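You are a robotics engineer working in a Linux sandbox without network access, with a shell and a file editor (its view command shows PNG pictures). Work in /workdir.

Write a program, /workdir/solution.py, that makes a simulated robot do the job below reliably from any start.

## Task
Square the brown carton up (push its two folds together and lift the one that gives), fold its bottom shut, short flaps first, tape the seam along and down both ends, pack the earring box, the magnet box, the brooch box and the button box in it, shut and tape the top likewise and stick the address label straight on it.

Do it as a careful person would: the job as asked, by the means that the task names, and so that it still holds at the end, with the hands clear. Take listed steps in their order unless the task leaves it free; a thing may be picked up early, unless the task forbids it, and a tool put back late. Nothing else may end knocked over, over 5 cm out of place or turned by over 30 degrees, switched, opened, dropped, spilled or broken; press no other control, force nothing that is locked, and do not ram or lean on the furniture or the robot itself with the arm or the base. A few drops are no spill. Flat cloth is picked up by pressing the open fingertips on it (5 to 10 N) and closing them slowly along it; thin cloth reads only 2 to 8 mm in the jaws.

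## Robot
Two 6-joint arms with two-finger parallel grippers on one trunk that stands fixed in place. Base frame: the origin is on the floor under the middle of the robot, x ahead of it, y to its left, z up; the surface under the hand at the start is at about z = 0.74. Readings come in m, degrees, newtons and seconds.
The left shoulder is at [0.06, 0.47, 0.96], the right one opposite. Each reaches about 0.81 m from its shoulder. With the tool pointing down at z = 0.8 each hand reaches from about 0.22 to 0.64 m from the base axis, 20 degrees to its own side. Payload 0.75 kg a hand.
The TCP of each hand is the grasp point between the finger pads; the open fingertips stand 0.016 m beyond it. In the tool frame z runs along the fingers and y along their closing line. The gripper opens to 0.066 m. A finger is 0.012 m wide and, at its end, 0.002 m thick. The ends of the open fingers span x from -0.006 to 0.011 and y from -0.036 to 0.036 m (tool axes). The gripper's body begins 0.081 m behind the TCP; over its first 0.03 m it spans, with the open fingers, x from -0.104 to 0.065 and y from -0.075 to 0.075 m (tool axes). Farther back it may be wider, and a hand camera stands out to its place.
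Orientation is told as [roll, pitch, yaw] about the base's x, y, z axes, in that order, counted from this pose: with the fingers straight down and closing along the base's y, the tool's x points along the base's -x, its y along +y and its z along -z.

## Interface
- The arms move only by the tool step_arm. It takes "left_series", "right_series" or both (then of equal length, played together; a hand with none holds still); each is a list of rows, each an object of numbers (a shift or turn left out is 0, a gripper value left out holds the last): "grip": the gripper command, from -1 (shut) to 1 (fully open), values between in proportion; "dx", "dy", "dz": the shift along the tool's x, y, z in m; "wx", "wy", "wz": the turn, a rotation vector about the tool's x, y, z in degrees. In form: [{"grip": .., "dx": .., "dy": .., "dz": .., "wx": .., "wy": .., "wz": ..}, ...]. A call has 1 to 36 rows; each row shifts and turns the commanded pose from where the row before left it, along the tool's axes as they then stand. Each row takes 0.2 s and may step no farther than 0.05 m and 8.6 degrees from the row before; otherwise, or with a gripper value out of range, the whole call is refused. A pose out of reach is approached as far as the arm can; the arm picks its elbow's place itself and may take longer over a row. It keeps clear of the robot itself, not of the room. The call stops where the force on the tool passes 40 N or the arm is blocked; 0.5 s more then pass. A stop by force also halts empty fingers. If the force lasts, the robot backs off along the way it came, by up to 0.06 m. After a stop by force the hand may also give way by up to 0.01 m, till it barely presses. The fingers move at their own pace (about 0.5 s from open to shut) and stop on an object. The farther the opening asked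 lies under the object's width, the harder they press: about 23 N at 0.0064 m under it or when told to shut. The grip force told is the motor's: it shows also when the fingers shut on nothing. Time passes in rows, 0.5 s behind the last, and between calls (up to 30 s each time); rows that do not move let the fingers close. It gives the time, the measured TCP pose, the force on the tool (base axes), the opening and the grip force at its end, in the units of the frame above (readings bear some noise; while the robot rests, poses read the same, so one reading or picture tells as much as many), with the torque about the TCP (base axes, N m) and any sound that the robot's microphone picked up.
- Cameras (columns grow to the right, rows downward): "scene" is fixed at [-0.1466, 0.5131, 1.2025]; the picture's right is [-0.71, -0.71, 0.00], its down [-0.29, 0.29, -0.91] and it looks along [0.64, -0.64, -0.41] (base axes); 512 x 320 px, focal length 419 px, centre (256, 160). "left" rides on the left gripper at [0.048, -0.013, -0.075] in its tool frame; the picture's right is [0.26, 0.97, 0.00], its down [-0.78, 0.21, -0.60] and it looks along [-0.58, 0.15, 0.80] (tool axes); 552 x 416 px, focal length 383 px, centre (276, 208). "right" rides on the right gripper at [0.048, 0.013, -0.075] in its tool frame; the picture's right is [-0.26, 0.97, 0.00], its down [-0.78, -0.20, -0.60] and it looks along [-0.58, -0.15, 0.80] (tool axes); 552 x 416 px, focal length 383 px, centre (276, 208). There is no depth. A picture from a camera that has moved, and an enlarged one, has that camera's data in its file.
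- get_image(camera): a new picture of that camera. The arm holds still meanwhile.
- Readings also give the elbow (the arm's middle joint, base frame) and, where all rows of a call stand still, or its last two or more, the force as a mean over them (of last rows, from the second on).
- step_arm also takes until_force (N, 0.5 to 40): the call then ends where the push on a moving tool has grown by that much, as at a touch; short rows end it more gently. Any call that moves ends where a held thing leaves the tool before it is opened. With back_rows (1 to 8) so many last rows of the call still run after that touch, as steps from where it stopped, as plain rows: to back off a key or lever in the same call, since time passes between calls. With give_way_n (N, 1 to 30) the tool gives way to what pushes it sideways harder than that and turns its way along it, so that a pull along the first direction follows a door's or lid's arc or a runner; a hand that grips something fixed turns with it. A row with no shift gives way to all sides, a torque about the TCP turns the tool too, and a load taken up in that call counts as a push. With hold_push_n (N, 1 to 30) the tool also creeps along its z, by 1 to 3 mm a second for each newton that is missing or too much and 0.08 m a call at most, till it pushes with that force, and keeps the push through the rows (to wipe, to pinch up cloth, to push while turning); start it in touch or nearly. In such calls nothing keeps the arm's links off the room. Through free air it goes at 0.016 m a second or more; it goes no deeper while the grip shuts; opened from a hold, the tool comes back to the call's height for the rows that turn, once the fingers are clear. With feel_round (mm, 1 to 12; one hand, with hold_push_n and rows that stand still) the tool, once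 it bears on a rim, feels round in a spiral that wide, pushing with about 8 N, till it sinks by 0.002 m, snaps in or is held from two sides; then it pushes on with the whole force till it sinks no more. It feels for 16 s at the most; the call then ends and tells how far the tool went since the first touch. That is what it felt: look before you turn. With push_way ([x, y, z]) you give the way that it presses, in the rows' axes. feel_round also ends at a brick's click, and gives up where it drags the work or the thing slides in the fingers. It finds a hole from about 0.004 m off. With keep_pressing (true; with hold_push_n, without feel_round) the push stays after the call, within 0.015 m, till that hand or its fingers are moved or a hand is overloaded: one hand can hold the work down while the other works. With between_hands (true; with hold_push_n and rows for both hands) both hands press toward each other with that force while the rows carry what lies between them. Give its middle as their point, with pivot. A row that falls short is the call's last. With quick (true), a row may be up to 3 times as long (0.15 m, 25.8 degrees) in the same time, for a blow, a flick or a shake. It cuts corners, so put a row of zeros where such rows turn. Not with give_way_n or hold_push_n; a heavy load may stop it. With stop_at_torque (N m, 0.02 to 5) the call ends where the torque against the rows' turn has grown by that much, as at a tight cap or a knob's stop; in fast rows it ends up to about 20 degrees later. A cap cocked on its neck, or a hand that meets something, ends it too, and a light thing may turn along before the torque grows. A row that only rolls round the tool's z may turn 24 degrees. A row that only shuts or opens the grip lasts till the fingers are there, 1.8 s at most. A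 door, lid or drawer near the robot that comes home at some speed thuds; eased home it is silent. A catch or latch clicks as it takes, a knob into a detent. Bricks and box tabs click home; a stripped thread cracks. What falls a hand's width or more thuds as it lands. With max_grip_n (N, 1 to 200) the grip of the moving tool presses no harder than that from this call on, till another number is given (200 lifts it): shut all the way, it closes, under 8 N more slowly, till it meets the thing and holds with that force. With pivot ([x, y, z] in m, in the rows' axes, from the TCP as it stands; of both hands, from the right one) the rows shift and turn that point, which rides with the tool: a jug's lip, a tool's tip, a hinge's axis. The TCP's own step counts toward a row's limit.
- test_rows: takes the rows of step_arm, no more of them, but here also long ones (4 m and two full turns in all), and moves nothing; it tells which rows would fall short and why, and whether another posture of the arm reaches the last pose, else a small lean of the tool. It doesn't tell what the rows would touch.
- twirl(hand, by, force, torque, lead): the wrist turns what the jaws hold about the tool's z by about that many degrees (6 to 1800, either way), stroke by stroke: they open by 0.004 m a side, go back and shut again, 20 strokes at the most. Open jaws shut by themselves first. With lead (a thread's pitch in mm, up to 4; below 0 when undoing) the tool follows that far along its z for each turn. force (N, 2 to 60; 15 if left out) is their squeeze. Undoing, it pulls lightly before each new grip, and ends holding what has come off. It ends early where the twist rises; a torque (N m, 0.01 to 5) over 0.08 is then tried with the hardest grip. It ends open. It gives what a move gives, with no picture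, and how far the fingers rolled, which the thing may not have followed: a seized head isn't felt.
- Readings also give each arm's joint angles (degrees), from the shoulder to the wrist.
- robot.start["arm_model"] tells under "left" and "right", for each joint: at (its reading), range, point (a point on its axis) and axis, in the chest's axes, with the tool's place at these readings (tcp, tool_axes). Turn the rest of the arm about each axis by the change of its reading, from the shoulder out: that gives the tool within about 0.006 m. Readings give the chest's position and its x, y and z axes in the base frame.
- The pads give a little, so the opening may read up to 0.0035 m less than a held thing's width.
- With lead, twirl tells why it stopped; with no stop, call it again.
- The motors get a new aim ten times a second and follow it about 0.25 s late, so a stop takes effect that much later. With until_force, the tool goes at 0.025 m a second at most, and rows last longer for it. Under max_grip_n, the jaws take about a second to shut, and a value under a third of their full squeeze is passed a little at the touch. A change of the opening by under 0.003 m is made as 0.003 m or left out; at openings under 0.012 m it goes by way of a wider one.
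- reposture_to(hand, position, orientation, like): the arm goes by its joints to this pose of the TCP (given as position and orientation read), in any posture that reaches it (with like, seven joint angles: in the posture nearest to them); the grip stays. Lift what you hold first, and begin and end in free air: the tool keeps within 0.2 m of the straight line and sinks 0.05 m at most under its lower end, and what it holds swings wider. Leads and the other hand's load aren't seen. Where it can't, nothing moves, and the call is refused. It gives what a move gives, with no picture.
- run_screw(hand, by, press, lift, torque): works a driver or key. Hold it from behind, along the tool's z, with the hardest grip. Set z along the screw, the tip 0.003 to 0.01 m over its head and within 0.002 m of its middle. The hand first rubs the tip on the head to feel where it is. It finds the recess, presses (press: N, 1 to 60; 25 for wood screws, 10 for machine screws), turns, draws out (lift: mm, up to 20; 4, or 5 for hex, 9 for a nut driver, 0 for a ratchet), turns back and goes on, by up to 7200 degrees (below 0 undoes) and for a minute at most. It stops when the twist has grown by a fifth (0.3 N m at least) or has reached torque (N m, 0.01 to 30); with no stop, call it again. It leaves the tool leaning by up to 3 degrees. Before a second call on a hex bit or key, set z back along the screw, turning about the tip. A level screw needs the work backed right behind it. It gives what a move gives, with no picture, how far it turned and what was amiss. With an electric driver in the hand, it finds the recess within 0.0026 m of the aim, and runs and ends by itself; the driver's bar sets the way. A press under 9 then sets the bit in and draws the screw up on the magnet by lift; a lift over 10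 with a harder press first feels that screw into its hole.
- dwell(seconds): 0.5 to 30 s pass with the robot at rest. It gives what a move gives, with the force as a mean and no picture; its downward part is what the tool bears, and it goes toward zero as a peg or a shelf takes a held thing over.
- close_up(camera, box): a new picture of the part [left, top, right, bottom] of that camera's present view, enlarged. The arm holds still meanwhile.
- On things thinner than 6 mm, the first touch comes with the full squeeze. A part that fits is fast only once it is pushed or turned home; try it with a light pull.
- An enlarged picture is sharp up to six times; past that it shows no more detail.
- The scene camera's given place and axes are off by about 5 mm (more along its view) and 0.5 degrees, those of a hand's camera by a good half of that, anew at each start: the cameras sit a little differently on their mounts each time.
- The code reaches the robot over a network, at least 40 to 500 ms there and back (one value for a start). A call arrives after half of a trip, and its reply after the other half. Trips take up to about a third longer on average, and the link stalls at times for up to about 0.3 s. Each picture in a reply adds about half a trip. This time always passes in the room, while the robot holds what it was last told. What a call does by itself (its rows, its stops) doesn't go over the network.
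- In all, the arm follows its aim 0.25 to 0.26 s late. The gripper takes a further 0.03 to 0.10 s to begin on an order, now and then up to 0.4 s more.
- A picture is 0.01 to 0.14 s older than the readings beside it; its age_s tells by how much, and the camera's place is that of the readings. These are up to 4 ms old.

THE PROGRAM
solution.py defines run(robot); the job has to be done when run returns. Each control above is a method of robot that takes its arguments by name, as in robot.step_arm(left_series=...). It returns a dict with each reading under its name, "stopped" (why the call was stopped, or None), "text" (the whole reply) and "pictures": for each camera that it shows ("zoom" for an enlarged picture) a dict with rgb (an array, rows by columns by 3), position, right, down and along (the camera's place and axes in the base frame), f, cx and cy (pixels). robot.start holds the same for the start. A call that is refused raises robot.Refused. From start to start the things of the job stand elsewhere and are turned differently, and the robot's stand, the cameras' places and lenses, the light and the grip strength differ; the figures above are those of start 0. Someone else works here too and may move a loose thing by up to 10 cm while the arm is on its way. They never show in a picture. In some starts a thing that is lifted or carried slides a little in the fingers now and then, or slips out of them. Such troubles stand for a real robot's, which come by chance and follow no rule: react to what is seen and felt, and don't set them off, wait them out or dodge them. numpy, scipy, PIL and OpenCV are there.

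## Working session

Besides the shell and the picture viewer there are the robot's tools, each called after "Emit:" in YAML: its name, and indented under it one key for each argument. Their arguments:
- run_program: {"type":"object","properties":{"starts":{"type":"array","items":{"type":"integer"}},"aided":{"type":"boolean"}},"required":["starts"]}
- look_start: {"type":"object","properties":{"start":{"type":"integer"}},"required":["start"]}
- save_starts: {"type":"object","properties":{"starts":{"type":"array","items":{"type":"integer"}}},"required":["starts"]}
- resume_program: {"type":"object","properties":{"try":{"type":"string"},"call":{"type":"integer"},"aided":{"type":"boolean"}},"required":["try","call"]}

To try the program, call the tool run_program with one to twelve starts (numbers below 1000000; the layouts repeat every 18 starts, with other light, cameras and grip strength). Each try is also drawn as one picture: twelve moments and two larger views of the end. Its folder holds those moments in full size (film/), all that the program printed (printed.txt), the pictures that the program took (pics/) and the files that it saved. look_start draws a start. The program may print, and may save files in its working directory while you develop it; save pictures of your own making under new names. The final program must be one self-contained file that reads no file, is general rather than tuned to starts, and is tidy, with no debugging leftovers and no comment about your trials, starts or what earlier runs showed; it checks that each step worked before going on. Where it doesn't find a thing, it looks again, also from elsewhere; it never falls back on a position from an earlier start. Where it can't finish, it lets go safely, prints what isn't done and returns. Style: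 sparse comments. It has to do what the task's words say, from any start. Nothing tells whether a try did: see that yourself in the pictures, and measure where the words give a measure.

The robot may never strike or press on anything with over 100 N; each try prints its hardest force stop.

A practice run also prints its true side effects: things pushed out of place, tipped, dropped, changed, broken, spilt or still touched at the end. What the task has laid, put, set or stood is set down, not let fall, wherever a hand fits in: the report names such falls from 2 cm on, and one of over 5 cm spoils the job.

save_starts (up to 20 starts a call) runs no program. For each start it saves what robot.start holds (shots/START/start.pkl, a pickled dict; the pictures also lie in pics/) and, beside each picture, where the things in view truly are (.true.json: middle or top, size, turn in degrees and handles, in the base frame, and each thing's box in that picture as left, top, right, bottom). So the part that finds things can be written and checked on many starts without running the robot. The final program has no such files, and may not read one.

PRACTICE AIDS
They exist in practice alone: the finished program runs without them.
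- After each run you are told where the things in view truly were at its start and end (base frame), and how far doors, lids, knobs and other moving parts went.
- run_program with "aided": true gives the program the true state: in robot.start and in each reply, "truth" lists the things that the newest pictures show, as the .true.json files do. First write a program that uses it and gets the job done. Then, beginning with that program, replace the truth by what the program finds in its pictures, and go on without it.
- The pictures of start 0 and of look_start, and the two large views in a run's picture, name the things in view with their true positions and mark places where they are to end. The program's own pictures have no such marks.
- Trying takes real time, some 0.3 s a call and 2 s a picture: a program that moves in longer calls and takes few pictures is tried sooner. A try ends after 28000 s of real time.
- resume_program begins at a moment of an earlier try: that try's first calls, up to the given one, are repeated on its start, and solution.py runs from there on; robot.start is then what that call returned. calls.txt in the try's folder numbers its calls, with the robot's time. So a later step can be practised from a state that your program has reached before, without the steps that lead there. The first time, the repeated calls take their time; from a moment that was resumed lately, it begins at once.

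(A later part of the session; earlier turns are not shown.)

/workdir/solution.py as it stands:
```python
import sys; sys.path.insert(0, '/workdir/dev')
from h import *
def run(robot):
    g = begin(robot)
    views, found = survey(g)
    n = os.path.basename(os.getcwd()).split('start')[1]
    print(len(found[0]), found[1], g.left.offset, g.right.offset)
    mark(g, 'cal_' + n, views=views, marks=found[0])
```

```bash
cd /workdir; cat dev/h.py dev/x.py; cat src/20_calib.py
```

```text
import re, sys, os, pickle, json, time, builtins, subprocess
sys.dont_write_bytecode = True
import glob, types
m = types.ModuleType('m'); sys.modules['m'] = m
_src = ''.join(open(f).read() for f in sorted(glob.glob('/workdir/src/*.py')))
import linecache; linecache.cache['m.py'] = (len(_src), None, _src.splitlines(True), 'm.py')
exec(compile(_src, 'm.py', 'exec'), m.__dict__)
from m import *
np.set_printoptions(precision=4, suppress=True, linewidth=200)
INRUN = '/runs/' in os.getcwd()
_log = open('log.txt', 'w') if INRUN else None
def print(*a, **k): builtins.print(*a, **k, file=_log, flush=True)
m.print = print
_call = Rig.call
def call(s, name, **k):
    r = _call(s, name, **k); s.n = getattr(s, 'n', 0) + 1; note(s, r)
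    if INRUN and name == 'step_arm' and not r.get('stopped'):
        with open('lag.txt', 'a') as f:
            for h, a in s.arms.items():
                if h + '_series' in k: f.write(' '.join(map(str, np.round(np.r_[s.n, a.side, a.inverse(a.command, a.read_q), a.read_q, a.force, r[h + '_torque'], a.drift, a.weight], 3))) + '\n')
    if r.get('stopped'): print('   STOP', s.n, r['stopped'][:150])
    extra = [l for l in r['text'].split('\n') if not l.startswith(('clock', 'left_', 'right_', 'left joints', 'right joints', 'chest', 'stops so far', 'taken', 'stopped')) and 'times; it has' not in l]
    if extra: print('   TEXT', s.n, extra)
    return r
Rig.call = call
_look = Rig.look
def look(s, name, box=None):
    v = _look(s, name, box); v.truth = {k: t for k, t in s.truth.items() if t['n'] == s.n}; v.n = s.n
    if INRUN:
        os.makedirs('v', exist_ok=True); pickle.dump(v, open(f'v/{s.n:03d}_{name}.pkl', 'wb'))
    return v
Rig.look = look
def note(s, r):
    if not hasattr(s, 'truth'): s.truth = {}
    for t in r.get('truth') or []: s.truth[t['name'].replace('brown carton ', '')] = dict(t, n=getattr(s, 'n', 0))
def show(s, *hs):
    for h in hs or HANDS:
        a = s.arms[h]; T = a.now
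        print(f"#{s.n} {h[0]} {np.round(T.p, 3)} err {np.round((T.p - a.goal.p) * 1000, 1)} {np.round(rotvec(T.R @ a.goal.R.T), 1)} F {np.round(a.force)} gap {a.gap} q {np.round(a.read_q).astype(int)}")
def state(s, tag=''):
    T = s.truth; c = T.get('brown carton')
    out = f"   {tag}#{s.n} carton {c['centre']} yaw {c['yaw']} tilt {c['tilt']}{'' if c['n'] == s.n else ' OLD'} " if c else f'   {tag}'
    for n, t in sorted(T.items(), key=lambda kv: kv[0].split()[1:] + kv[0].split()[:1]):
        if 'now' in t and t['n'] == s.n: out += ''.join(w[0] for w in n.split()[:2]) + f"={t['now']:.0f} "
    print(out)
def zoom_at(s, p, half):
    c = s.scene; u, v = c.project(p); r = c.f * half / ((p - c.pose.p) @ c.pose.R[:, 2])
    return s.look('scene', [max(0, u - 1.6 * r), max(0, v - r), min(512, u + 1.6 * r), min(320, v + r)])
class Stub: pass
Top = getattr(m, 'Job', None) or getattr(m, 'Seer', None) or Mover
def mark(s, name, **extra):
    rb = s.robot; s.robot = Stub(); s.robot.start = getattr(s, 'start0', None)
    s.extra = dict(getattr(s, 'extra', {}), **extra)
    pickle.dump(s, open(f'/workdir/ck/{name}.pkl', 'wb')); pickle.dump(s, open(f'ck_{name}.pkl', 'wb')); s.robot = rb
    print('MARK', name, 'call', s.n, os.path.basename(os.getcwd()))
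def begin(robot, name=None):
    if name:
        s = pickle.load(open(name if '/' in name else f'/workdir/ck/{name}.pkl', 'rb')); s.robot = robot; s.__class__ = Top
        if robot is None: s.robot = Stub()
        s.robot.start = s.start0
        for a in s.arms.values(): a.__dict__ = dict(Arm(a.name, s.start0['arm_model'][a.name]).__dict__, **a.__dict__)
        if not hasattr(s, 'things'): s.things = fixtures(s)
    else:
        s = Top(robot); s.n = 0; s.start0 = robot.start; s.extra = {}; note(s, robot.start)
    return s
def fresh():
    st = pickle.load(open('/workdir/shots/0/start.pkl', 'rb')); rb = Stub(); rb.start = st
    s = Top(rb); s.start0 = st; s.n = 0; s.extra = {}; s.truth = {}
    return s
def last(k=1): return subprocess.getoutput(f'/workdir/dev/L {k}')
def views(run=None):
    run = run or last()
    if '/' not in run: run = '/workdir/runs/' + run
    return {int(os.path.basename(f).split('_')[0]): pickle.load(open(f, 'rb')) for f in sorted(glob.glob(run + '/v/*.pkl'))}
def sheet(ims, cols=3, scale=1.0, out='/workdir/tmp/m.png', labels=None):
    from PIL import Image, ImageDraw
    L = []
    for i, a in enumerate(ims):
        lab = labels[i] if labels else ''
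        if hasattr(a, 'rgb'): lab = lab or f'{getattr(a, "n", "")} {getattr(a, "name", "")}'; a = a.rgb
        im = Image.fromarray(a).convert('RGB'); im = im.resize((int(im.width * scale), int(im.height * scale)), Image.LANCZOS)
        ImageDraw.Draw(im).text((3, 3), lab, fill=(255, 255, 0)); L.append(im)
    w = max(i.width for i in L); rows = [L[i:i + cols] for i in range(0, len(L), cols)]; hs = [max(i.height for i in r) for r in rows]
    W = Image.new('RGB', (w * min(cols, len(L)), sum(hs)))
    for j, r in enumerate(rows):
        for i, im in enumerate(r): W.paste(im, (i * w, sum(hs[:j])))
    W.save(out)
def up(v, k):
    w = Stub(); w.rgb = cv2.resize(cv2.convertScaleAbs(v.rgb, alpha=1.25), None, fx=k, fy=k, interpolation=cv2.INTER_CUBIC); w.v = v; w.k = k; w.n = getattr(v, 'n', ''); w.name = getattr(v, 'name', '')
    return w
def line(w, P, col=(255, 0, 0), closed=False):
    P = np.asarray(P)
    if (((P - w.v.pose.p) @ w.v.pose.R[:, 2]) < 0.005).any(): return
    uv = (w.v.project(P) + 0.5) * w.k - 0.5
    cv2.polylines(w.rgb, [np.round(np.clip(uv, -9000, 9000) * 16).astype(np.int32)], closed, col, 1, cv2.LINE_AA, 4)
def cuboid(w, T, lo, hi, col=(255, 0, 0)):
    for z in (lo[2], hi[2]): line(w, T @ np.array([[lo[0], lo[1], z], [hi[0], lo[1], z], [hi[0], hi[1], z], [lo[0], hi[1], z]]), col, True)
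    for x in (lo[0], hi[0]):
        for y in (lo[1], hi[1]): line(w, T @ np.array([[x, y, lo[2]], [x, y, hi[2]]]), col)
def tpose(t): return Pose(t['centre'], turn(Z * t['yaw']))
def cam_mount(g, hand):
    a0 = Pose(g.start0[hand + '_position'], rpy(*g.start0[hand + '_orientation']))
    return a0.inv @ Camera(g.start0['pictures'][hand]).pose @ g.arms[hand].mount
def shot(g, hand, p, half):
    a = g.arms[hand]; v = Camera(g.start0['pictures'][hand]); v.pose = a.now @ cam_mount(g, hand)
    c = v.project(p); r = v.f * half / norm(p - v.pose.p)
    return g.look(hand, [max(0, c[0] - 1.33 * r), max(0, c[1] - r), min(552, c[0] + 1.33 * r), min(416, c[1] + r)])
def gaze(g, hand, R, at, dist):
    """tool pose with axes R whose camera sees `at` between the fingertips"""
    M = cam_mount(g, hand); d = unit(vec(-0.012, 0, 0.016) - M.p)
    return Pose(at - R @ (M.p + d * dist), R)
def rect(v, T, z, x0, x1, y0, y1, res=0.0005, grid=0.02):
    xs = np.arange(x0, x1, res); ys = np.arange(y1, y0, -res)
    P = np.stack([*np.meshgrid(xs, ys), np.full((len(ys), len(xs)), z)], -1)
    uv = v.project(T @ P).astype(np.float32)
    im = cv2.remap(cv2.convertScaleAbs(v.rgb, alpha=1.25), uv[..., 0], uv[..., 1], cv2.INTER_LINEAR)
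    if grid:
        for x in np.arange(np.ceil(x0 / grid), x1 / grid) * grid:
            c = int(round((x - x0) / res)); im[::3, min(c, im.shape[1] - 1)] = (0, 255, 255); cv2.putText(im, f'{x*1000:.0f}', (c + 1, 9), 0, 0.3, (255, 255, 0))
        for y in np.arange(np.ceil(y0 / grid), y1 / grid) * grid:
            c = int(round((y1 - y) / res)); im[min(c, im.shape[0] - 1), ::3] = (0, 255, 255); cv2.putText(im, f'{y*1000:.0f}', (0, c - 1), 0, 0.3, (255, 255, 0))
    return im
DRY = bool(os.environ.get('DRY'))
if DRY:
    _play = Rig.play
    def play(s, tracks, **k):
        for h, t in tracks.items():
            a = s.arms[h]; Q = np.array([a.q] + t); mg = [a.margin(q) for q in Q]; i = int(np.argmin(mg))
            jump = np.abs(np.diff(Q, axis=0)).max()
            flag = mg[i] < 3 or jump > 14 or np.abs(Q[:, 4]).min() < 8
            if flag or os.environ['DRY'] == '2': builtins.print(f"#{s.n + 1} {h[0]} n={len(t)} end {np.round(Q[-1]).astype(int)} margin {mg[i]:.0f} at {np.round(Q[i]).astype(int)} jump {jump:.0f} q5min {np.abs(Q[:, 4]).min():.0f} {'<<<' if flag else ''}")
        return _play(s, tracks, **k)
    Rig.play = play
    def call(s, name, **k):
        s.n += 1
        for a in s.arms.values(): a.read_q = a.q - a.offset; a.read = a.forward(a.read_q)
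        return dict(s.reading, stopped=None, text='', pictures={n: s.start0['pictures'][k.get('camera', 'scene')] for n in ('left', 'right', 'scene', 'zoom')})
    Rig.call = call
    _rep = Rig.reposture
    def mark(s, name, **k): pass
    def show(*a): pass
    def state(*a): pass
def why(g, hand, poses, gap=None, touch=(), instead=None, alone=True):
    a = g.arms[hand]; out = []
    for q in a.postures(poses[0]):
        qs = a.track(poses, q); c, r = a.body(qs, gap); worst = []
        for name, t in {**g.things, **(instead or {})}.items():
            if not t: continue
            d = Solid(t.blocks()).distance(c.reshape(-1, 3)).reshape(len(c), -1) - r
            if name in touch: d = d[:, :27]
            worst.append((round(d.min() * 1000), name, int(d.min(0).argmin()), f'{d.min(1).argmin()}/{len(qs)}'))
        o = g.arms[HANDS[1 - HANDS.index(hand)]]
        if not alone: d = between((c, r), o.body(o.q)) - 0.01; worst.append((round(d.min() * 1000), 'arm', int(d.min(0).argmin())))
        k = int(np.argmin([a.margin(x) for x in qs]))
        out.append(f'm {a.margin(qs):.0f} {np.round(qs[k]).astype(int)} q5 {np.abs(qs[:, 4]).min():.0f} {min(worst)}')
    return ' | '.join(out)
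_enter = Mover.enter
def enter_(s, way, options, what, gap=None, touch=(), instead=None, alone=True, **k):
    t0 = time.process_time(); keep = Mover.choose; got = []
    def choose(*a, **kk):
        r = keep(*a, **kk); Mover.choose = keep
        if r:
            sc = {h[0]: (round(s.arms[h].margin(qs)), round(1000 * Room(s, h, touch, instead, alone or len(r[1]) > 1).clearance(qs, gap).min())) for h, qs in r[1].items()}
            if what != 'look' or not DRY: print(f'#{s.n} {what}:', re.sub(r'np.float64\(([^)]*)\)', r'\1', re.sub(r'(\.\d{3})\d+', r'\1', str(r[0]))), sc, f'{time.process_time() - t0:.1f}s')
        else:
            shown = 0
            for o in sorted(options, key=lambda o: o[0]):
                w = way(*o[1:])
                if w and shown < 3:
                    shown += 1
                    for h, p in w.items(): print('  WHY', what, np.round(np.hstack(o), 3), h, why(s, h, p, gap, touch, instead, alone))
        return r
    Mover.choose = choose
    return _enter(s, way, options, what, gap, touch, instead, alone, **k)
Mover.enter = enter_
from h import *
def clasp(B, w, squeeze, tau=35, half=0.1085):
    """hands on the two end walls of box frame B (x = long axis, left hand at -x)"""
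    u = B.R[:, 0]; t = np.radians(tau); out = {}
    for h, s in (('left', 1), ('right', -1)):
        z = s * u * np.cos(t) + w * np.sin(t); x = w * np.cos(t) - s * u * np.sin(t)
        R = np.stack([x, np.cross(z, x), z], 1)
        out[h] = Pose(B.p - s * u * (half - squeeze) - R @ vec(-0.003, 0, 0.016), R)
    return out
def carry(g, path, w, sq=0.005, tau=35, peek=None):
    B = path[0]; far = clasp(B, w, -0.03, tau); on = clasp(B, w, sq, tau)
    enter(g, **{h: [far[h] + Z * 0.12, far[h]] + [P @ B.inv @ on[h] for P in path] for h in HANDS})
    g.move(**far, grip=1, rest=1); g.settle(*HANDS)
    g.move(**on, step=0.008, rest=1); show(g)
    rel = {h: B.inv @ on[h] for h in HANDS}
    for to in path[1:]:
        n = max(1, int(max(B.apart(to)[0] / 0.02, B.apart(to)[1] / 5)))
        g.move(**{h: [B.toward(to, (k + 1) / n) @ rel[h] for k in range(n)] for h in HANDS}, step=0.02, rest=1); B = to
        if peek: peek(B)
    off = {h: B @ path[0].inv @ far[h] for h in HANDS}
    g.move(**off, step=0.008); g.move(**{h: off[h] + Z * 0.1 + B.R[:, 0] * (-0.02 if h == 'left' else 0.02) for h in HANDS})
def branch(arm, poses):
    best = None
    for flip in (0, 1):
        q = arm.inverse(poses[0], vec(0, 0, 0, 0, 90, 0)); q[3:] = wrap(q[3:])
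        if flip: q[3:] = wrap(q[3:] + 180); q[4] = -wrap(q[4] - 180)
        first, worst, at = q, 99, poses[0]
        for to in poses:
            n = max(1, int(max(at.apart(to)[0] / 0.02, at.apart(to)[1] / 5)))
            for k in range(n):
                q = arm.inverse(at.toward(to, (k + 1) / n), q); worst = min(worst, arm.margin(q), abs(q[4]) + 0)
            at = to
        if best is None or worst > best[0]: best = worst, first
    return best
def enter(g, **ways):
    for h, poses in ways.items():
        m_, q = branch(g.arms[h], poses); print('enter', h, round(m_), np.round(q))
        if q[4] * g.arms[h].q[4] < 0: g.reposture(h, q)
        else: g.swing(**{h: q})
ROLLER = vec(0.1405, -0.0495, 0)
HOLD = Pose((-0.0525, -0.019, -0.0065), turn(Y * -53) @ turn(Z * 180) @ DOWN)
def use(p, E, d):
    a = np.radians(E); x = -d * np.cos(a) - Z * np.sin(a); z = np.cross(Z, d); R = np.stack([x, np.cross(z, x), z], 1)
    return Pose(p - R @ ROLLER, R) @ HOLD
def gun(g, tag=''):
    t = g.truth['red tape gun']; G = g.right.now @ HOLD.inv
    print('  ', tag, t['centre'], t['yaw'], t['tilt'], t['handles'], 'pred', G.p, G @ vec(-0.094, -0.017, 0), 'roller', G @ ROLLER, [k for k in g.truth if 'tape' in k and 'gun' not in k])
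def eye(g, hand, at, frm, roll=0):
    """tool pose that puts the hand camera at frm with `at` in the clear upper part of the picture"""
    M = cam_mount(g, hand); z = unit(at - frm); x = unit(np.cross(z, Z)); R = np.stack([x, np.cross(z, x), z], 1) @ turn(Z * roll)
    return Pose(frm, R) @ M.inv
def watch(g, hand, at, frm):
    a = g.arms[hand]; best = None
    for roll in range(0, 360, 15):
        T = eye(g, hand, at, frm, roll); q = a.inverse(T, a.q); m_ = min(a.margin(q), 15) - 0.02 * np.abs(q - a.q).max()
        if best is None or m_ > best[0]: best = m_, q, roll, T
    print('watch', best[:3], best[3].p); g.swing(**{hand: best[1]}, rest=2)
def upright(v):
    d = -Z @ v.pose.R; a = np.degrees(np.arctan2(d[0], d[1])); h, w = v.rgb.shape[:2]
    return cv2.warpAffine(v.rgb, cv2.getRotationMatrix2D((w / 2, h / 2), -a, 1), (w, h))
def true_roller(g, B):
    t = g.truth['red tape gun']; c, hd = B.inv @ vec(*t['centre']), B.inv @ vec(*t['handles'][0])
    a = np.arctan2(c[2] - hd[2], c[0] - hd[0]) - np.arctan2(0.017, 0.094); x = vec(np.cos(a), 0, np.sin(a)); y = vec(-np.sin(a), 0, np.cos(a))
    return np.round((c + x * 0.1405 - y * 0.0495) * 1000), round(-np.degrees(a)), round(c[1] * 1000), round(hd[1] * 1000), t['n'] == g.n


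# ---------------------------------------------------------------- calibration

def features(view):
    grey = cv2.cvtColor(view.rgb, cv2.COLOR_RGB2GRAY)
    grey = cv2.convertScaleAbs(grey, alpha=200.0 / max(np.percentile(grey, 98), 20))
    points, marks = cv2.SIFT_create(1500, contrastThreshold=0.012).detectAndCompute(grey, view.clear.astype(np.uint8))
    if marks is None:
        return np.zeros((0, 2)), np.zeros((0, 128), np.float32)
    return np.array([k.pt for k in points]) - 0.25, np.sqrt(marks / (marks.sum(1, keepdims=True) + 1e-9))


def link_features(views, found, slack):
    """Tracks of features that look alike and whose rays meet within slack (radians)."""
    rays = [v.rays(f[0]) for v, f in zip(views, found)]
    rays = [r / np.linalg.norm(r, axis=1, keepdims=True) for r in rays]
    links = []
    for i, a in enumerate(views):
        for j, b in enumerate(views[:i]):
            base = b.pose.p - a.pose.p
            if min(len(rays[i]), len(rays[j])) < 2 or norm(base) < 0.01:
                continue
            cost = 2 - 2 * found[i][1] @ found[j][1].T
            planes = np.cross(base, rays[i])
            planes /= np.linalg.norm(planes, axis=1, keepdims=True)
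            cost[np.abs(planes @ rays[j].T) > slack] = 4
            best = cost.argmin(1)
            two = np.partition(cost, 1, axis=1)
            own = np.arange(len(best))
            good = (two[:, 0] < 0.55 * np.minimum(two[:, 1], 0.45)) & (cost.argmin(0)[best] == own)
            own, best = own[good], best[good]
            if slack > 0.02:
                if len(own) < 10:
                    continue
                flat = lambda v, px: (px - v.centre) / v.f
                kept = cv2.findEssentialMat(flat(a, found[i][0][own]), flat(b, found[j][0][best]), np.eye(3),
                                            cv2.RANSAC, 0.999, 1.2 / a.f)[1]
                if kept is None or kept.sum() < 10:
                    continue
                own, best = own[kept[:, 0] > 0], best[kept[:, 0] > 0]
            links += [((i, int(m)), (j, int(n))) for m, n in zip(own, best)]
    groups = {}
    for a, b in links:
        ga, gb = groups.setdefault(a, {a[0]: a[1]}), groups.setdefault(b, {b[0]: b[1]})
        if ga is not gb and not ga.keys() & gb.keys():
            ga.update(gb)
            groups.update({item: ga for item in gb.items()})
    points, sightings = [], []
    for group in {id(g): g for g in groups.values()}.values():
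        across = [np.eye(3) - np.outer(rays[i][k], rays[i][k]) for i, k in group.items()]
        if np.linalg.eigvalsh(sum(across))[0] < 0.01:
            continue
        p = np.linalg.solve(sum(across), sum(Q @ views[i].pose.p for Q, i in zip(across, group)))
        if TABLE - 0.08 < p[2] < 1.1 and 0.2 < p[0] < 1.0:
            sightings += [(i, len(points), *found[i][0][k]) for i, k in group.items()]
            points.append(p)
    return np.array(points), np.array(sightings)


def adjust(rig, views, points, sightings, blur):
    """Bundle adjustment of the joint offsets, the camera mounts and the scene camera."""
    which, point, pixels = sightings[:, 0].astype(int), sightings[:, 1].astype(int), sightings[:, 2:]
    focal = np.array([v.f for v in views])[which, None]
    centre = np.array([v.centre for v in views])[which]
    spread = np.r_[np.tile([1.0, 1.0, 1.0, 3.0, 3.0, 4.0] + [0.004] * 3 + [0.25] * 3, 2), [0.007] * 3, [0.5] * 3]
    scene_told = Camera(rig.robot.start['pictures']['scene']).pose

    def state():
        parts = [np.r_[a.offset, a.mount.p, rotvec(a.mount.R)] for a in rig.arms.values()]
        d = scene_told.inv @ rig.scene.pose
        return np.r_[parts[0], parts[1], d.p, rotvec(d.R)]

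    def apply(x):
        for arm, v in zip(rig.arms.values(), x[:24].reshape(2, 12)):
            arm.offset, arm.mount = v[:6].copy(), Pose(v[6:9], turn(v[9:]))
        rig.scene.pose = scene_told @ Pose(x[24:27], turn(x[27:]))
        for v in views:
            v.pose = rig.scene.pose if v.name == 'scene' else rig.arms[v.name].true_camera(v.told, v.read_q)

    x = state()
    for step in range(24):
        apply(x)
        moves = np.zeros((len(views), 6, 30))
        for v, m in zip(views, moves):
            first = {'left': 6, 'right': 18, 'scene': 24}[v.name]
            m[:3, first:first + 3], m[3:, first + 3:first + 6] = v.pose.R, np.radians(v.pose.R)
            if v.name != 'scene':
                arm = rig.arms[v.name]
                _, directions, pivots = arm.chain(v.read_q + arm.offset)
                m[:, first - 6:first] = np.radians(np.c_[np.cross(directions, v.pose.p - pivots), directions].T)
        R = np.array([v.pose.R for v in views])[which]
        d = points[point] - np.array([v.pose.p for v in views])[which]
        local = np.einsum('nji,nj->ni', R, d)
        depth = np.maximum(local[:, 2:], 0.02)
        error = centre + focal * local[:, :2] / depth - pixels
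        miss = np.linalg.norm(error, axis=1)
        scale = max(0.6, blur * 0.75 ** step)
        weight = (local[:, 2] > 0.03) / (1 + (miss / scale / 2) ** 2) / scale
        lens = np.zeros((len(d), 2, 3))
        lens[:, 0, 0] = lens[:, 1, 1] = 1
        lens[:, :, 2] = -local[:, :2] / depth
        by_point = np.einsum('nij,nkj->nik', lens * (focal / depth * weight[:, None])[:, :, None], R)
        by_rig = np.concatenate([-by_point, np.cross(by_point, d[:, None, :])], 2) @ moves[which]
        V = np.tile(np.eye(3) * 100.0, (len(points), 1, 1))
        W, g = np.zeros((len(points), 30, 3)), np.zeros((len(points), 3))
        r = error * weight[:, None]
        np.add.at(V, point, by_point.transpose(0, 2, 1) @ by_point)
        np.add.at(W, point, by_rig.transpose(0, 2, 1) @ by_point)
        np.add.at(g, point, np.einsum('nij,ni->nj', by_point, r))
        Vi = np.linalg.inv(V)
        J = by_rig.reshape(-1, 30)
        trust = 0.25
        H = trust * (J.T @ J - np.einsum('pik,pjk->ij', W @ Vi, W)) + np.diag(spread ** -2.0)
        b = trust * (J.T @ r.ravel() - np.einsum('pik,pk->i', W @ Vi, g)) + x / spread ** 2
        dx = -np.linalg.solve(H, b)
        points = points - np.einsum('pij,pj->pi', Vi, g + dx @ W)
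        x = x + dx
    apply(x)
    return points, miss, np.linalg.inv(H)


def calibrate(rig, views):
    """Returns the landmarks, how many sightings agree per view, and the uncertainty."""
    found = [features(v) for v in views]
    for slack, blur in ((0.17, 25.0), (0.012, 3.0), (0.005, 1.0)):
        points, sightings = link_features(views, found, slack)
        if len(points) < 30:
            raise Trouble('too little is seen to calibrate the arms')
        points, miss, covariance = adjust(rig, views, points, sightings, blur)
    good = sightings[miss < 1.2].astype(int)
    for arm in rig.arms.values():
        arm.rebase()
    return points[np.bincount(good[:, 1], minlength=len(points)) >= 3], np.bincount(good[:, 0], minlength=len(views)), covariance


SURVEY = {
    'left': [(-61, -18, 122, 22, 26, -78), (-60, -20, 142, 44, 29, -71), (-24, 9, 82, -32, 93, -51),
             (-33, 26, 65, -40, 97, -66), (-29, 29, 57, -16, 93, 16), (-27, 39, 61, -40, 102, 28),
             (-1, 31, 76, -54, 108, 58), (10, 11, 122, -57, 77, 19), (-39, -12, 125, -71, 22, -26),
             (-47, -7, 130, -17, 22, 39), (4, -18, 152, -77, 49, 75)],
    'right': [(24, 25, 75, 39, 87, 20), (5, -7, 102, 34, 83, 76), (-28, -2, 98, 37, 94, 43),
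              (-9, 16, 86, 63, 102, 3), (-44, -27, 119, 44, 80, -61), (-34, -16, 128, 38, 83, -90),
              (24, -33, 151, 73, 23, -38), (51, 7, 93, 5, 71, -30), (46, 7, 75, -18, 97, -38),
              (60, 16, 59, -18, 108, 41), (67, -23, 126, -45, 38, 125)]}


def survey(rig):
    """Looks over the table from many postures and calibrates on what is seen."""
    for hand, arm in rig.arms.items():
        rig.reposture(hand, arm.inverse(Pose((0.33, 0.2 * arm.side, 1.07), DOWN), vec(0, 0, 90, 0, 90, 0)))
    views = []
    for left, right in zip(SURVEY['left'], SURVEY['right']):
        rig.swing(left=vec(*left), right=vec(*right), rest=2)
        views += [rig.look(h) for h in HANDS]
    views.append(rig.look('scene'))
    return views, calibrate(rig, views)
```

```bash
cd /workdir; for r in 016 019 021 027; do echo "=== $r"; cat runs/${r}_start1/solution.py; done
```

```text
=== 016
import sys; sys.path.insert(0, '/workdir/dev')
from h import *
def run(robot):
    g = begin(robot, 'cal1')
    C = Pose((0.426, -0.021, TABLE + 0.003), turn(Z * -97)); u, v = C.R[:, 0], C.R[:, 1]
    t = np.radians(22); RL = axes(v * np.sin(t) - Z * np.cos(t), v)
    tipL = vec(0.003, -0.034, 0.016)
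    def L(p): return Pose(p - RL @ tipL, RL)
    t = np.radians(42); RR = axes(-u * np.sin(t) - Z * np.cos(t), -u)
    tipR = vec(0.003, -0.034, 0.016)
    def Rr(p): return Pose(p - RR @ tipR, RR)
    V = -0.02; U = -0.01
    def rep():
        print(f'#{g.n} tips', np.round(C.inv @ (g.left.now @ tipL) * 1000, 1), np.round(C.inv @ (g.right.now @ tipR) * 1000, 1), 'F', g.left.force, g.right.force)
    g.move(left=L(C @ vec(U, -0.135, 0.12)), right=Rr(C @ vec(0.275, V, 0.12)), grip=dict(left=1, right=1))
    g.move(left=L(C @ vec(U, -0.135, 0.02)), right=Rr(C @ vec(0.275, V, 0.02)), rest=1); rep()
    g.move(left=L(C @ vec(U, -0.132, 0.006)), right=Rr(C @ vec(0.265, V, 0.0)), rest=1); rep(); g.look('left')
    g.move(left=L(C @ vec(U, -0.114, 0.006)), step=0.005, rest=1); rep(); g.look('left'); state(g)
    g.move(left=L(C @ vec(U, -0.112, -0.004)), step=0.005, rest=1); rep(); g.look('left'); state(g)
    mark(g, 'sq0')
    g.move(right=Rr(C @ vec(0.245, V, 0.0)), step=0.005, rest=1); rep()
    for a in (4, 8, 14):
        r = np.radians(a); rad = 0.15 - 0.008
        g.move(right=Rr(C @ vec(0.103 + rad * np.cos(r), V, rad * np.sin(r))), step=0.01, rest=1); rep()
        g.look('left'); zoom_at(g, C @ vec(0.07, 0, 0.05), 0.16); state(g)
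    mark(g, 'sq1')
    g.move(right=Rr(C @ vec(0.28, V, 0.03)), step=0.01, rest=1); g.look('left'); state(g)
=== 019
import sys; sys.path.insert(0, '/workdir/dev')
from h import *
def run(robot):
    g = begin(robot, 'cal1')
    C = Pose((0.426, -0.021, TABLE + 0.003), turn(Z * -97)); u, v = C.R[:, 0], C.R[:, 1]
    t = np.radians(27); RL = axes(v * np.sin(t) - Z * np.cos(t), v)
    tipL = vec(0.003, -0.002, 0.016)
    def L(p): return Pose(p - RL @ tipL, RL)
    def tilt(t): t = np.radians(t); return axes(-u * np.sin(t) - Z * np.cos(t), -u)
    tipR = vec(0.003, -0.034, 0.016)
    def Rr(p, t=42): return Pose(p - tilt(t) @ tipR, tilt(t))
    V = -0.02; U = -0.01
    def rep():
        print(f'#{g.n} tips', np.round(C.inv @ (g.left.now @ tipL) * 1000, 1), np.round(C.inv @ (g.right.now @ tipR) * 1000, 1), 'F', g.left.force, g.right.force)
    g.move(left=L(C @ vec(U, -0.131, 0.12)), right=Rr(C @ vec(0.275, V, 0.12)), grip=dict(left=-1, right=1))
    g.move(left=L(C @ vec(U, -0.131, 0.02)), right=Rr(C @ vec(0.275, V, 0.02)), rest=1); rep()
    g.move(left=L(C @ vec(U, -0.131, 0.003)), right=Rr(C @ vec(0.27, V, 0.002)), rest=1); rep()
    g.move(left=L(C @ vec(U, -0.116, 0.003)), step=0.005, rest=1); rep(); g.look('left'); state(g)
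    g.move(left=L(C @ vec(U, -0.115, -0.005)), step=0.005, rest=1); rep(); g.look('left'); state(g)
    g.move(right=Rr(C @ vec(0.25, V, 0.002)), step=0.005, rest=1); rep()
    mark(g, 'sq0')
    def arc(a, rad=0.142): r = np.radians(a); return Rr(C @ vec(0.108 + rad * np.cos(r), V, 0.002 + rad * np.sin(r)), min(42 + a * 0.3, 65))
    at = 0
    for top in (25, 45, 65):
        g.move(right=[arc(a) for a in range(at + 5, top + 1, 5)], step=0.01, rest=1); rep()
        zoom_at(g, C @ vec(0.07, 0, 0.05), 0.16); state(g, 'held ')
        at = max(0, top - 45)
        g.move(right=[arc(a) for a in range(top - 5, at - 1, -5)], step=0.01, rest=1); rep()
        zoom_at(g, C @ vec(0.07, 0, 0.05), 0.16); state(g, 'free ')
    mark(g, 'sq1')
=== 021
import sys; sys.path.insert(0, '/workdir/dev')
from h import *
def run(robot):
    g = begin(robot, 'sq1_019')
    C = Pose((0.442, -0.021, TABLE + 0.003), turn(Z * -94)); u, v = C.R[:, 0], C.R[:, 1]
    def left(t):
        t = np.radians(t); RL = axes(turn(Z * 5) @ u * np.sin(t) - Z * np.cos(t), turn(Z * 5) @ v)
        return axes(RL[:, 2], -RL[:, 1]) if RL[2, 0] > 0 else RL
    tipL = vec(0.009, 0, 0.016)
    def L(p, t=42): return Pose(p - left(t) @ tipL, left(t))
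    def tilt(t): t = np.radians(t); return axes(-u * np.sin(t) - Z * np.cos(t), -u)
    tipR = vec(0.003, -0.034, 0.016)
    def Rr(p, t=42): return Pose(p - tilt(t) @ tipR, tilt(t))
    V = -0.025
    def rep():
        print(f'#{g.n} tips', np.round(C.inv @ (g.left.now @ tipL) * 1000, 1), np.round(C.inv @ (g.right.now @ tipR) * 1000, 1), 'F', g.left.force, g.right.force)
    g.move(left=[g.left.goal + vec(-0.005, 0, 0.012), g.left.goal + vec(-0.02, 0.03, 0.12), L(C @ vec(-0.14, -0.06, 0.12)), L(C @ vec(-0.122, V, 0.03)), L(C @ vec(-0.116, V, 0.004))], rest=1); rep()
    g.move(right=[Rr(C @ vec(0.29, V, 0.04), 30), Rr(C @ vec(0.32, V, 0.07), 20)])
    g.move(left=[L(C @ vec(-0.065, V, 0.004))], rest=1); rep()
    zoom_at(g, C @ vec(0.07, 0, 0.05), 0.16); state(g)
    c = g.truth['brown carton']; C = Pose((*c['centre'][:2], TABLE + 0.003), turn(Z * c['yaw'])); u, v = C.R[:, 0], C.R[:, 1]
    g.move(left=L(C @ vec(-0.115, V, -0.002), 50), rest=1); rep()
    def arc(a, pre=0.008):
        r = np.radians(a); fold = vec(0.105 + 0.154 * np.cos(r), V, 0.004 + 0.154 * np.sin(r)); d = unit(fold - vec(-0.105, V, 0))
        return Rr(C @ (fold - pre * d + vec(-0.004, 0, -0.015)), 20)
    g.move(right=[arc(15, -0.02), arc(15, 0.005)], rest=1); rep()
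    mark(g, 'sq2a')
    at = 15
    for top in (40, 65, 90, 105):
        g.move(right=[arc(a) for a in range(at + 5, top + 1, 5)], step=0.015, rest=1); rep()
        zoom_at(g, C @ vec(0.07, 0, 0.07), 0.16); state(g, 'held ')
        if top == 90: g.call('dwell', seconds=20)
        at = max(15, top - 55)
        g.move(right=[arc(a, 0.004) for a in range(top - 5, at - 1, -5)], step=0.015, rest=1); rep()
        zoom_at(g, C @ vec(0.07, 0, 0.07), 0.16); state(g, 'free ')
    mark(g, 'sq2')
=== 027
import sys; sys.path.insert(0, '/workdir/dev')
from h import *
def run(robot):
    g = begin(robot, 'sq2a_021')
    C = Pose((0.442, -0.056, TABLE + 0.003), turn(Z * -94)); u, v = C.R[:, 0], C.R[:, 1]
    def tilt(t): t = np.radians(t); return axes(-u * np.sin(t) - Z * np.cos(t), -u)
    V = -0.025
    def fold(a): r = np.radians(a); return vec(0.107 + 0.152 * np.cos(r), V, 0.005 + 0.15 * np.sin(r))
    def outer(p, t, gap): return Pose(C @ p - tilt(t) @ vec(0.003, -gap / 2, 0.016), tilt(t))
    def inner(p, t, gap): return Pose(C @ p - tilt(t) @ vec(0.003, gap / 2, 0.016), tilt(t))
    def rep(tag):
        show(g, 'right'); zoom_at(g, C @ vec(0.0, 0, 0.07), 0.16); state(g, tag)
    def arc(a, pre=0.006):
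        f = fold(a); d = unit(f - vec(-0.105, V, 0))
        return outer(f - pre * d + vec(-0.006, 0, -0.015), 28, 0.045)
    g.move(right=[arc(a) for a in range(15, 81, 5)], step=0.015, grip=0.045 / 0.033 - 1, rest=1); rep('80 ')
    P = lambda a, pre: inner(fold(a) + vec(-0.046 + max(a - 95, 0) * 0.0005, 0, -pre), 28, 0.045)
    g.move(right=[P(83, 0.006)], step=0.005, rest=1); rep('press ')
    g.move(left=[g.left.goal + vec(0, 0.05, 0.03), g.left.goal + vec(-0.03, 0.2, 0.2)]); rep('alone ')
    at = 85
    for top in (125, 135, 145):
        g.move(right=[P(a, 0.006) for a in range(at, top + 1, 5)], step=0.015, rest=1); rep('held ')
        at = top - 55
        g.move(right=[P(a, 0.004) for a in range(top, at - 1, -5)], step=0.015, rest=1); rep('back ')
    g.move(right=g.right.goal + vec(0, -0.01, 0.05)); rep('free ')
    mark(g, 'sq4')
```

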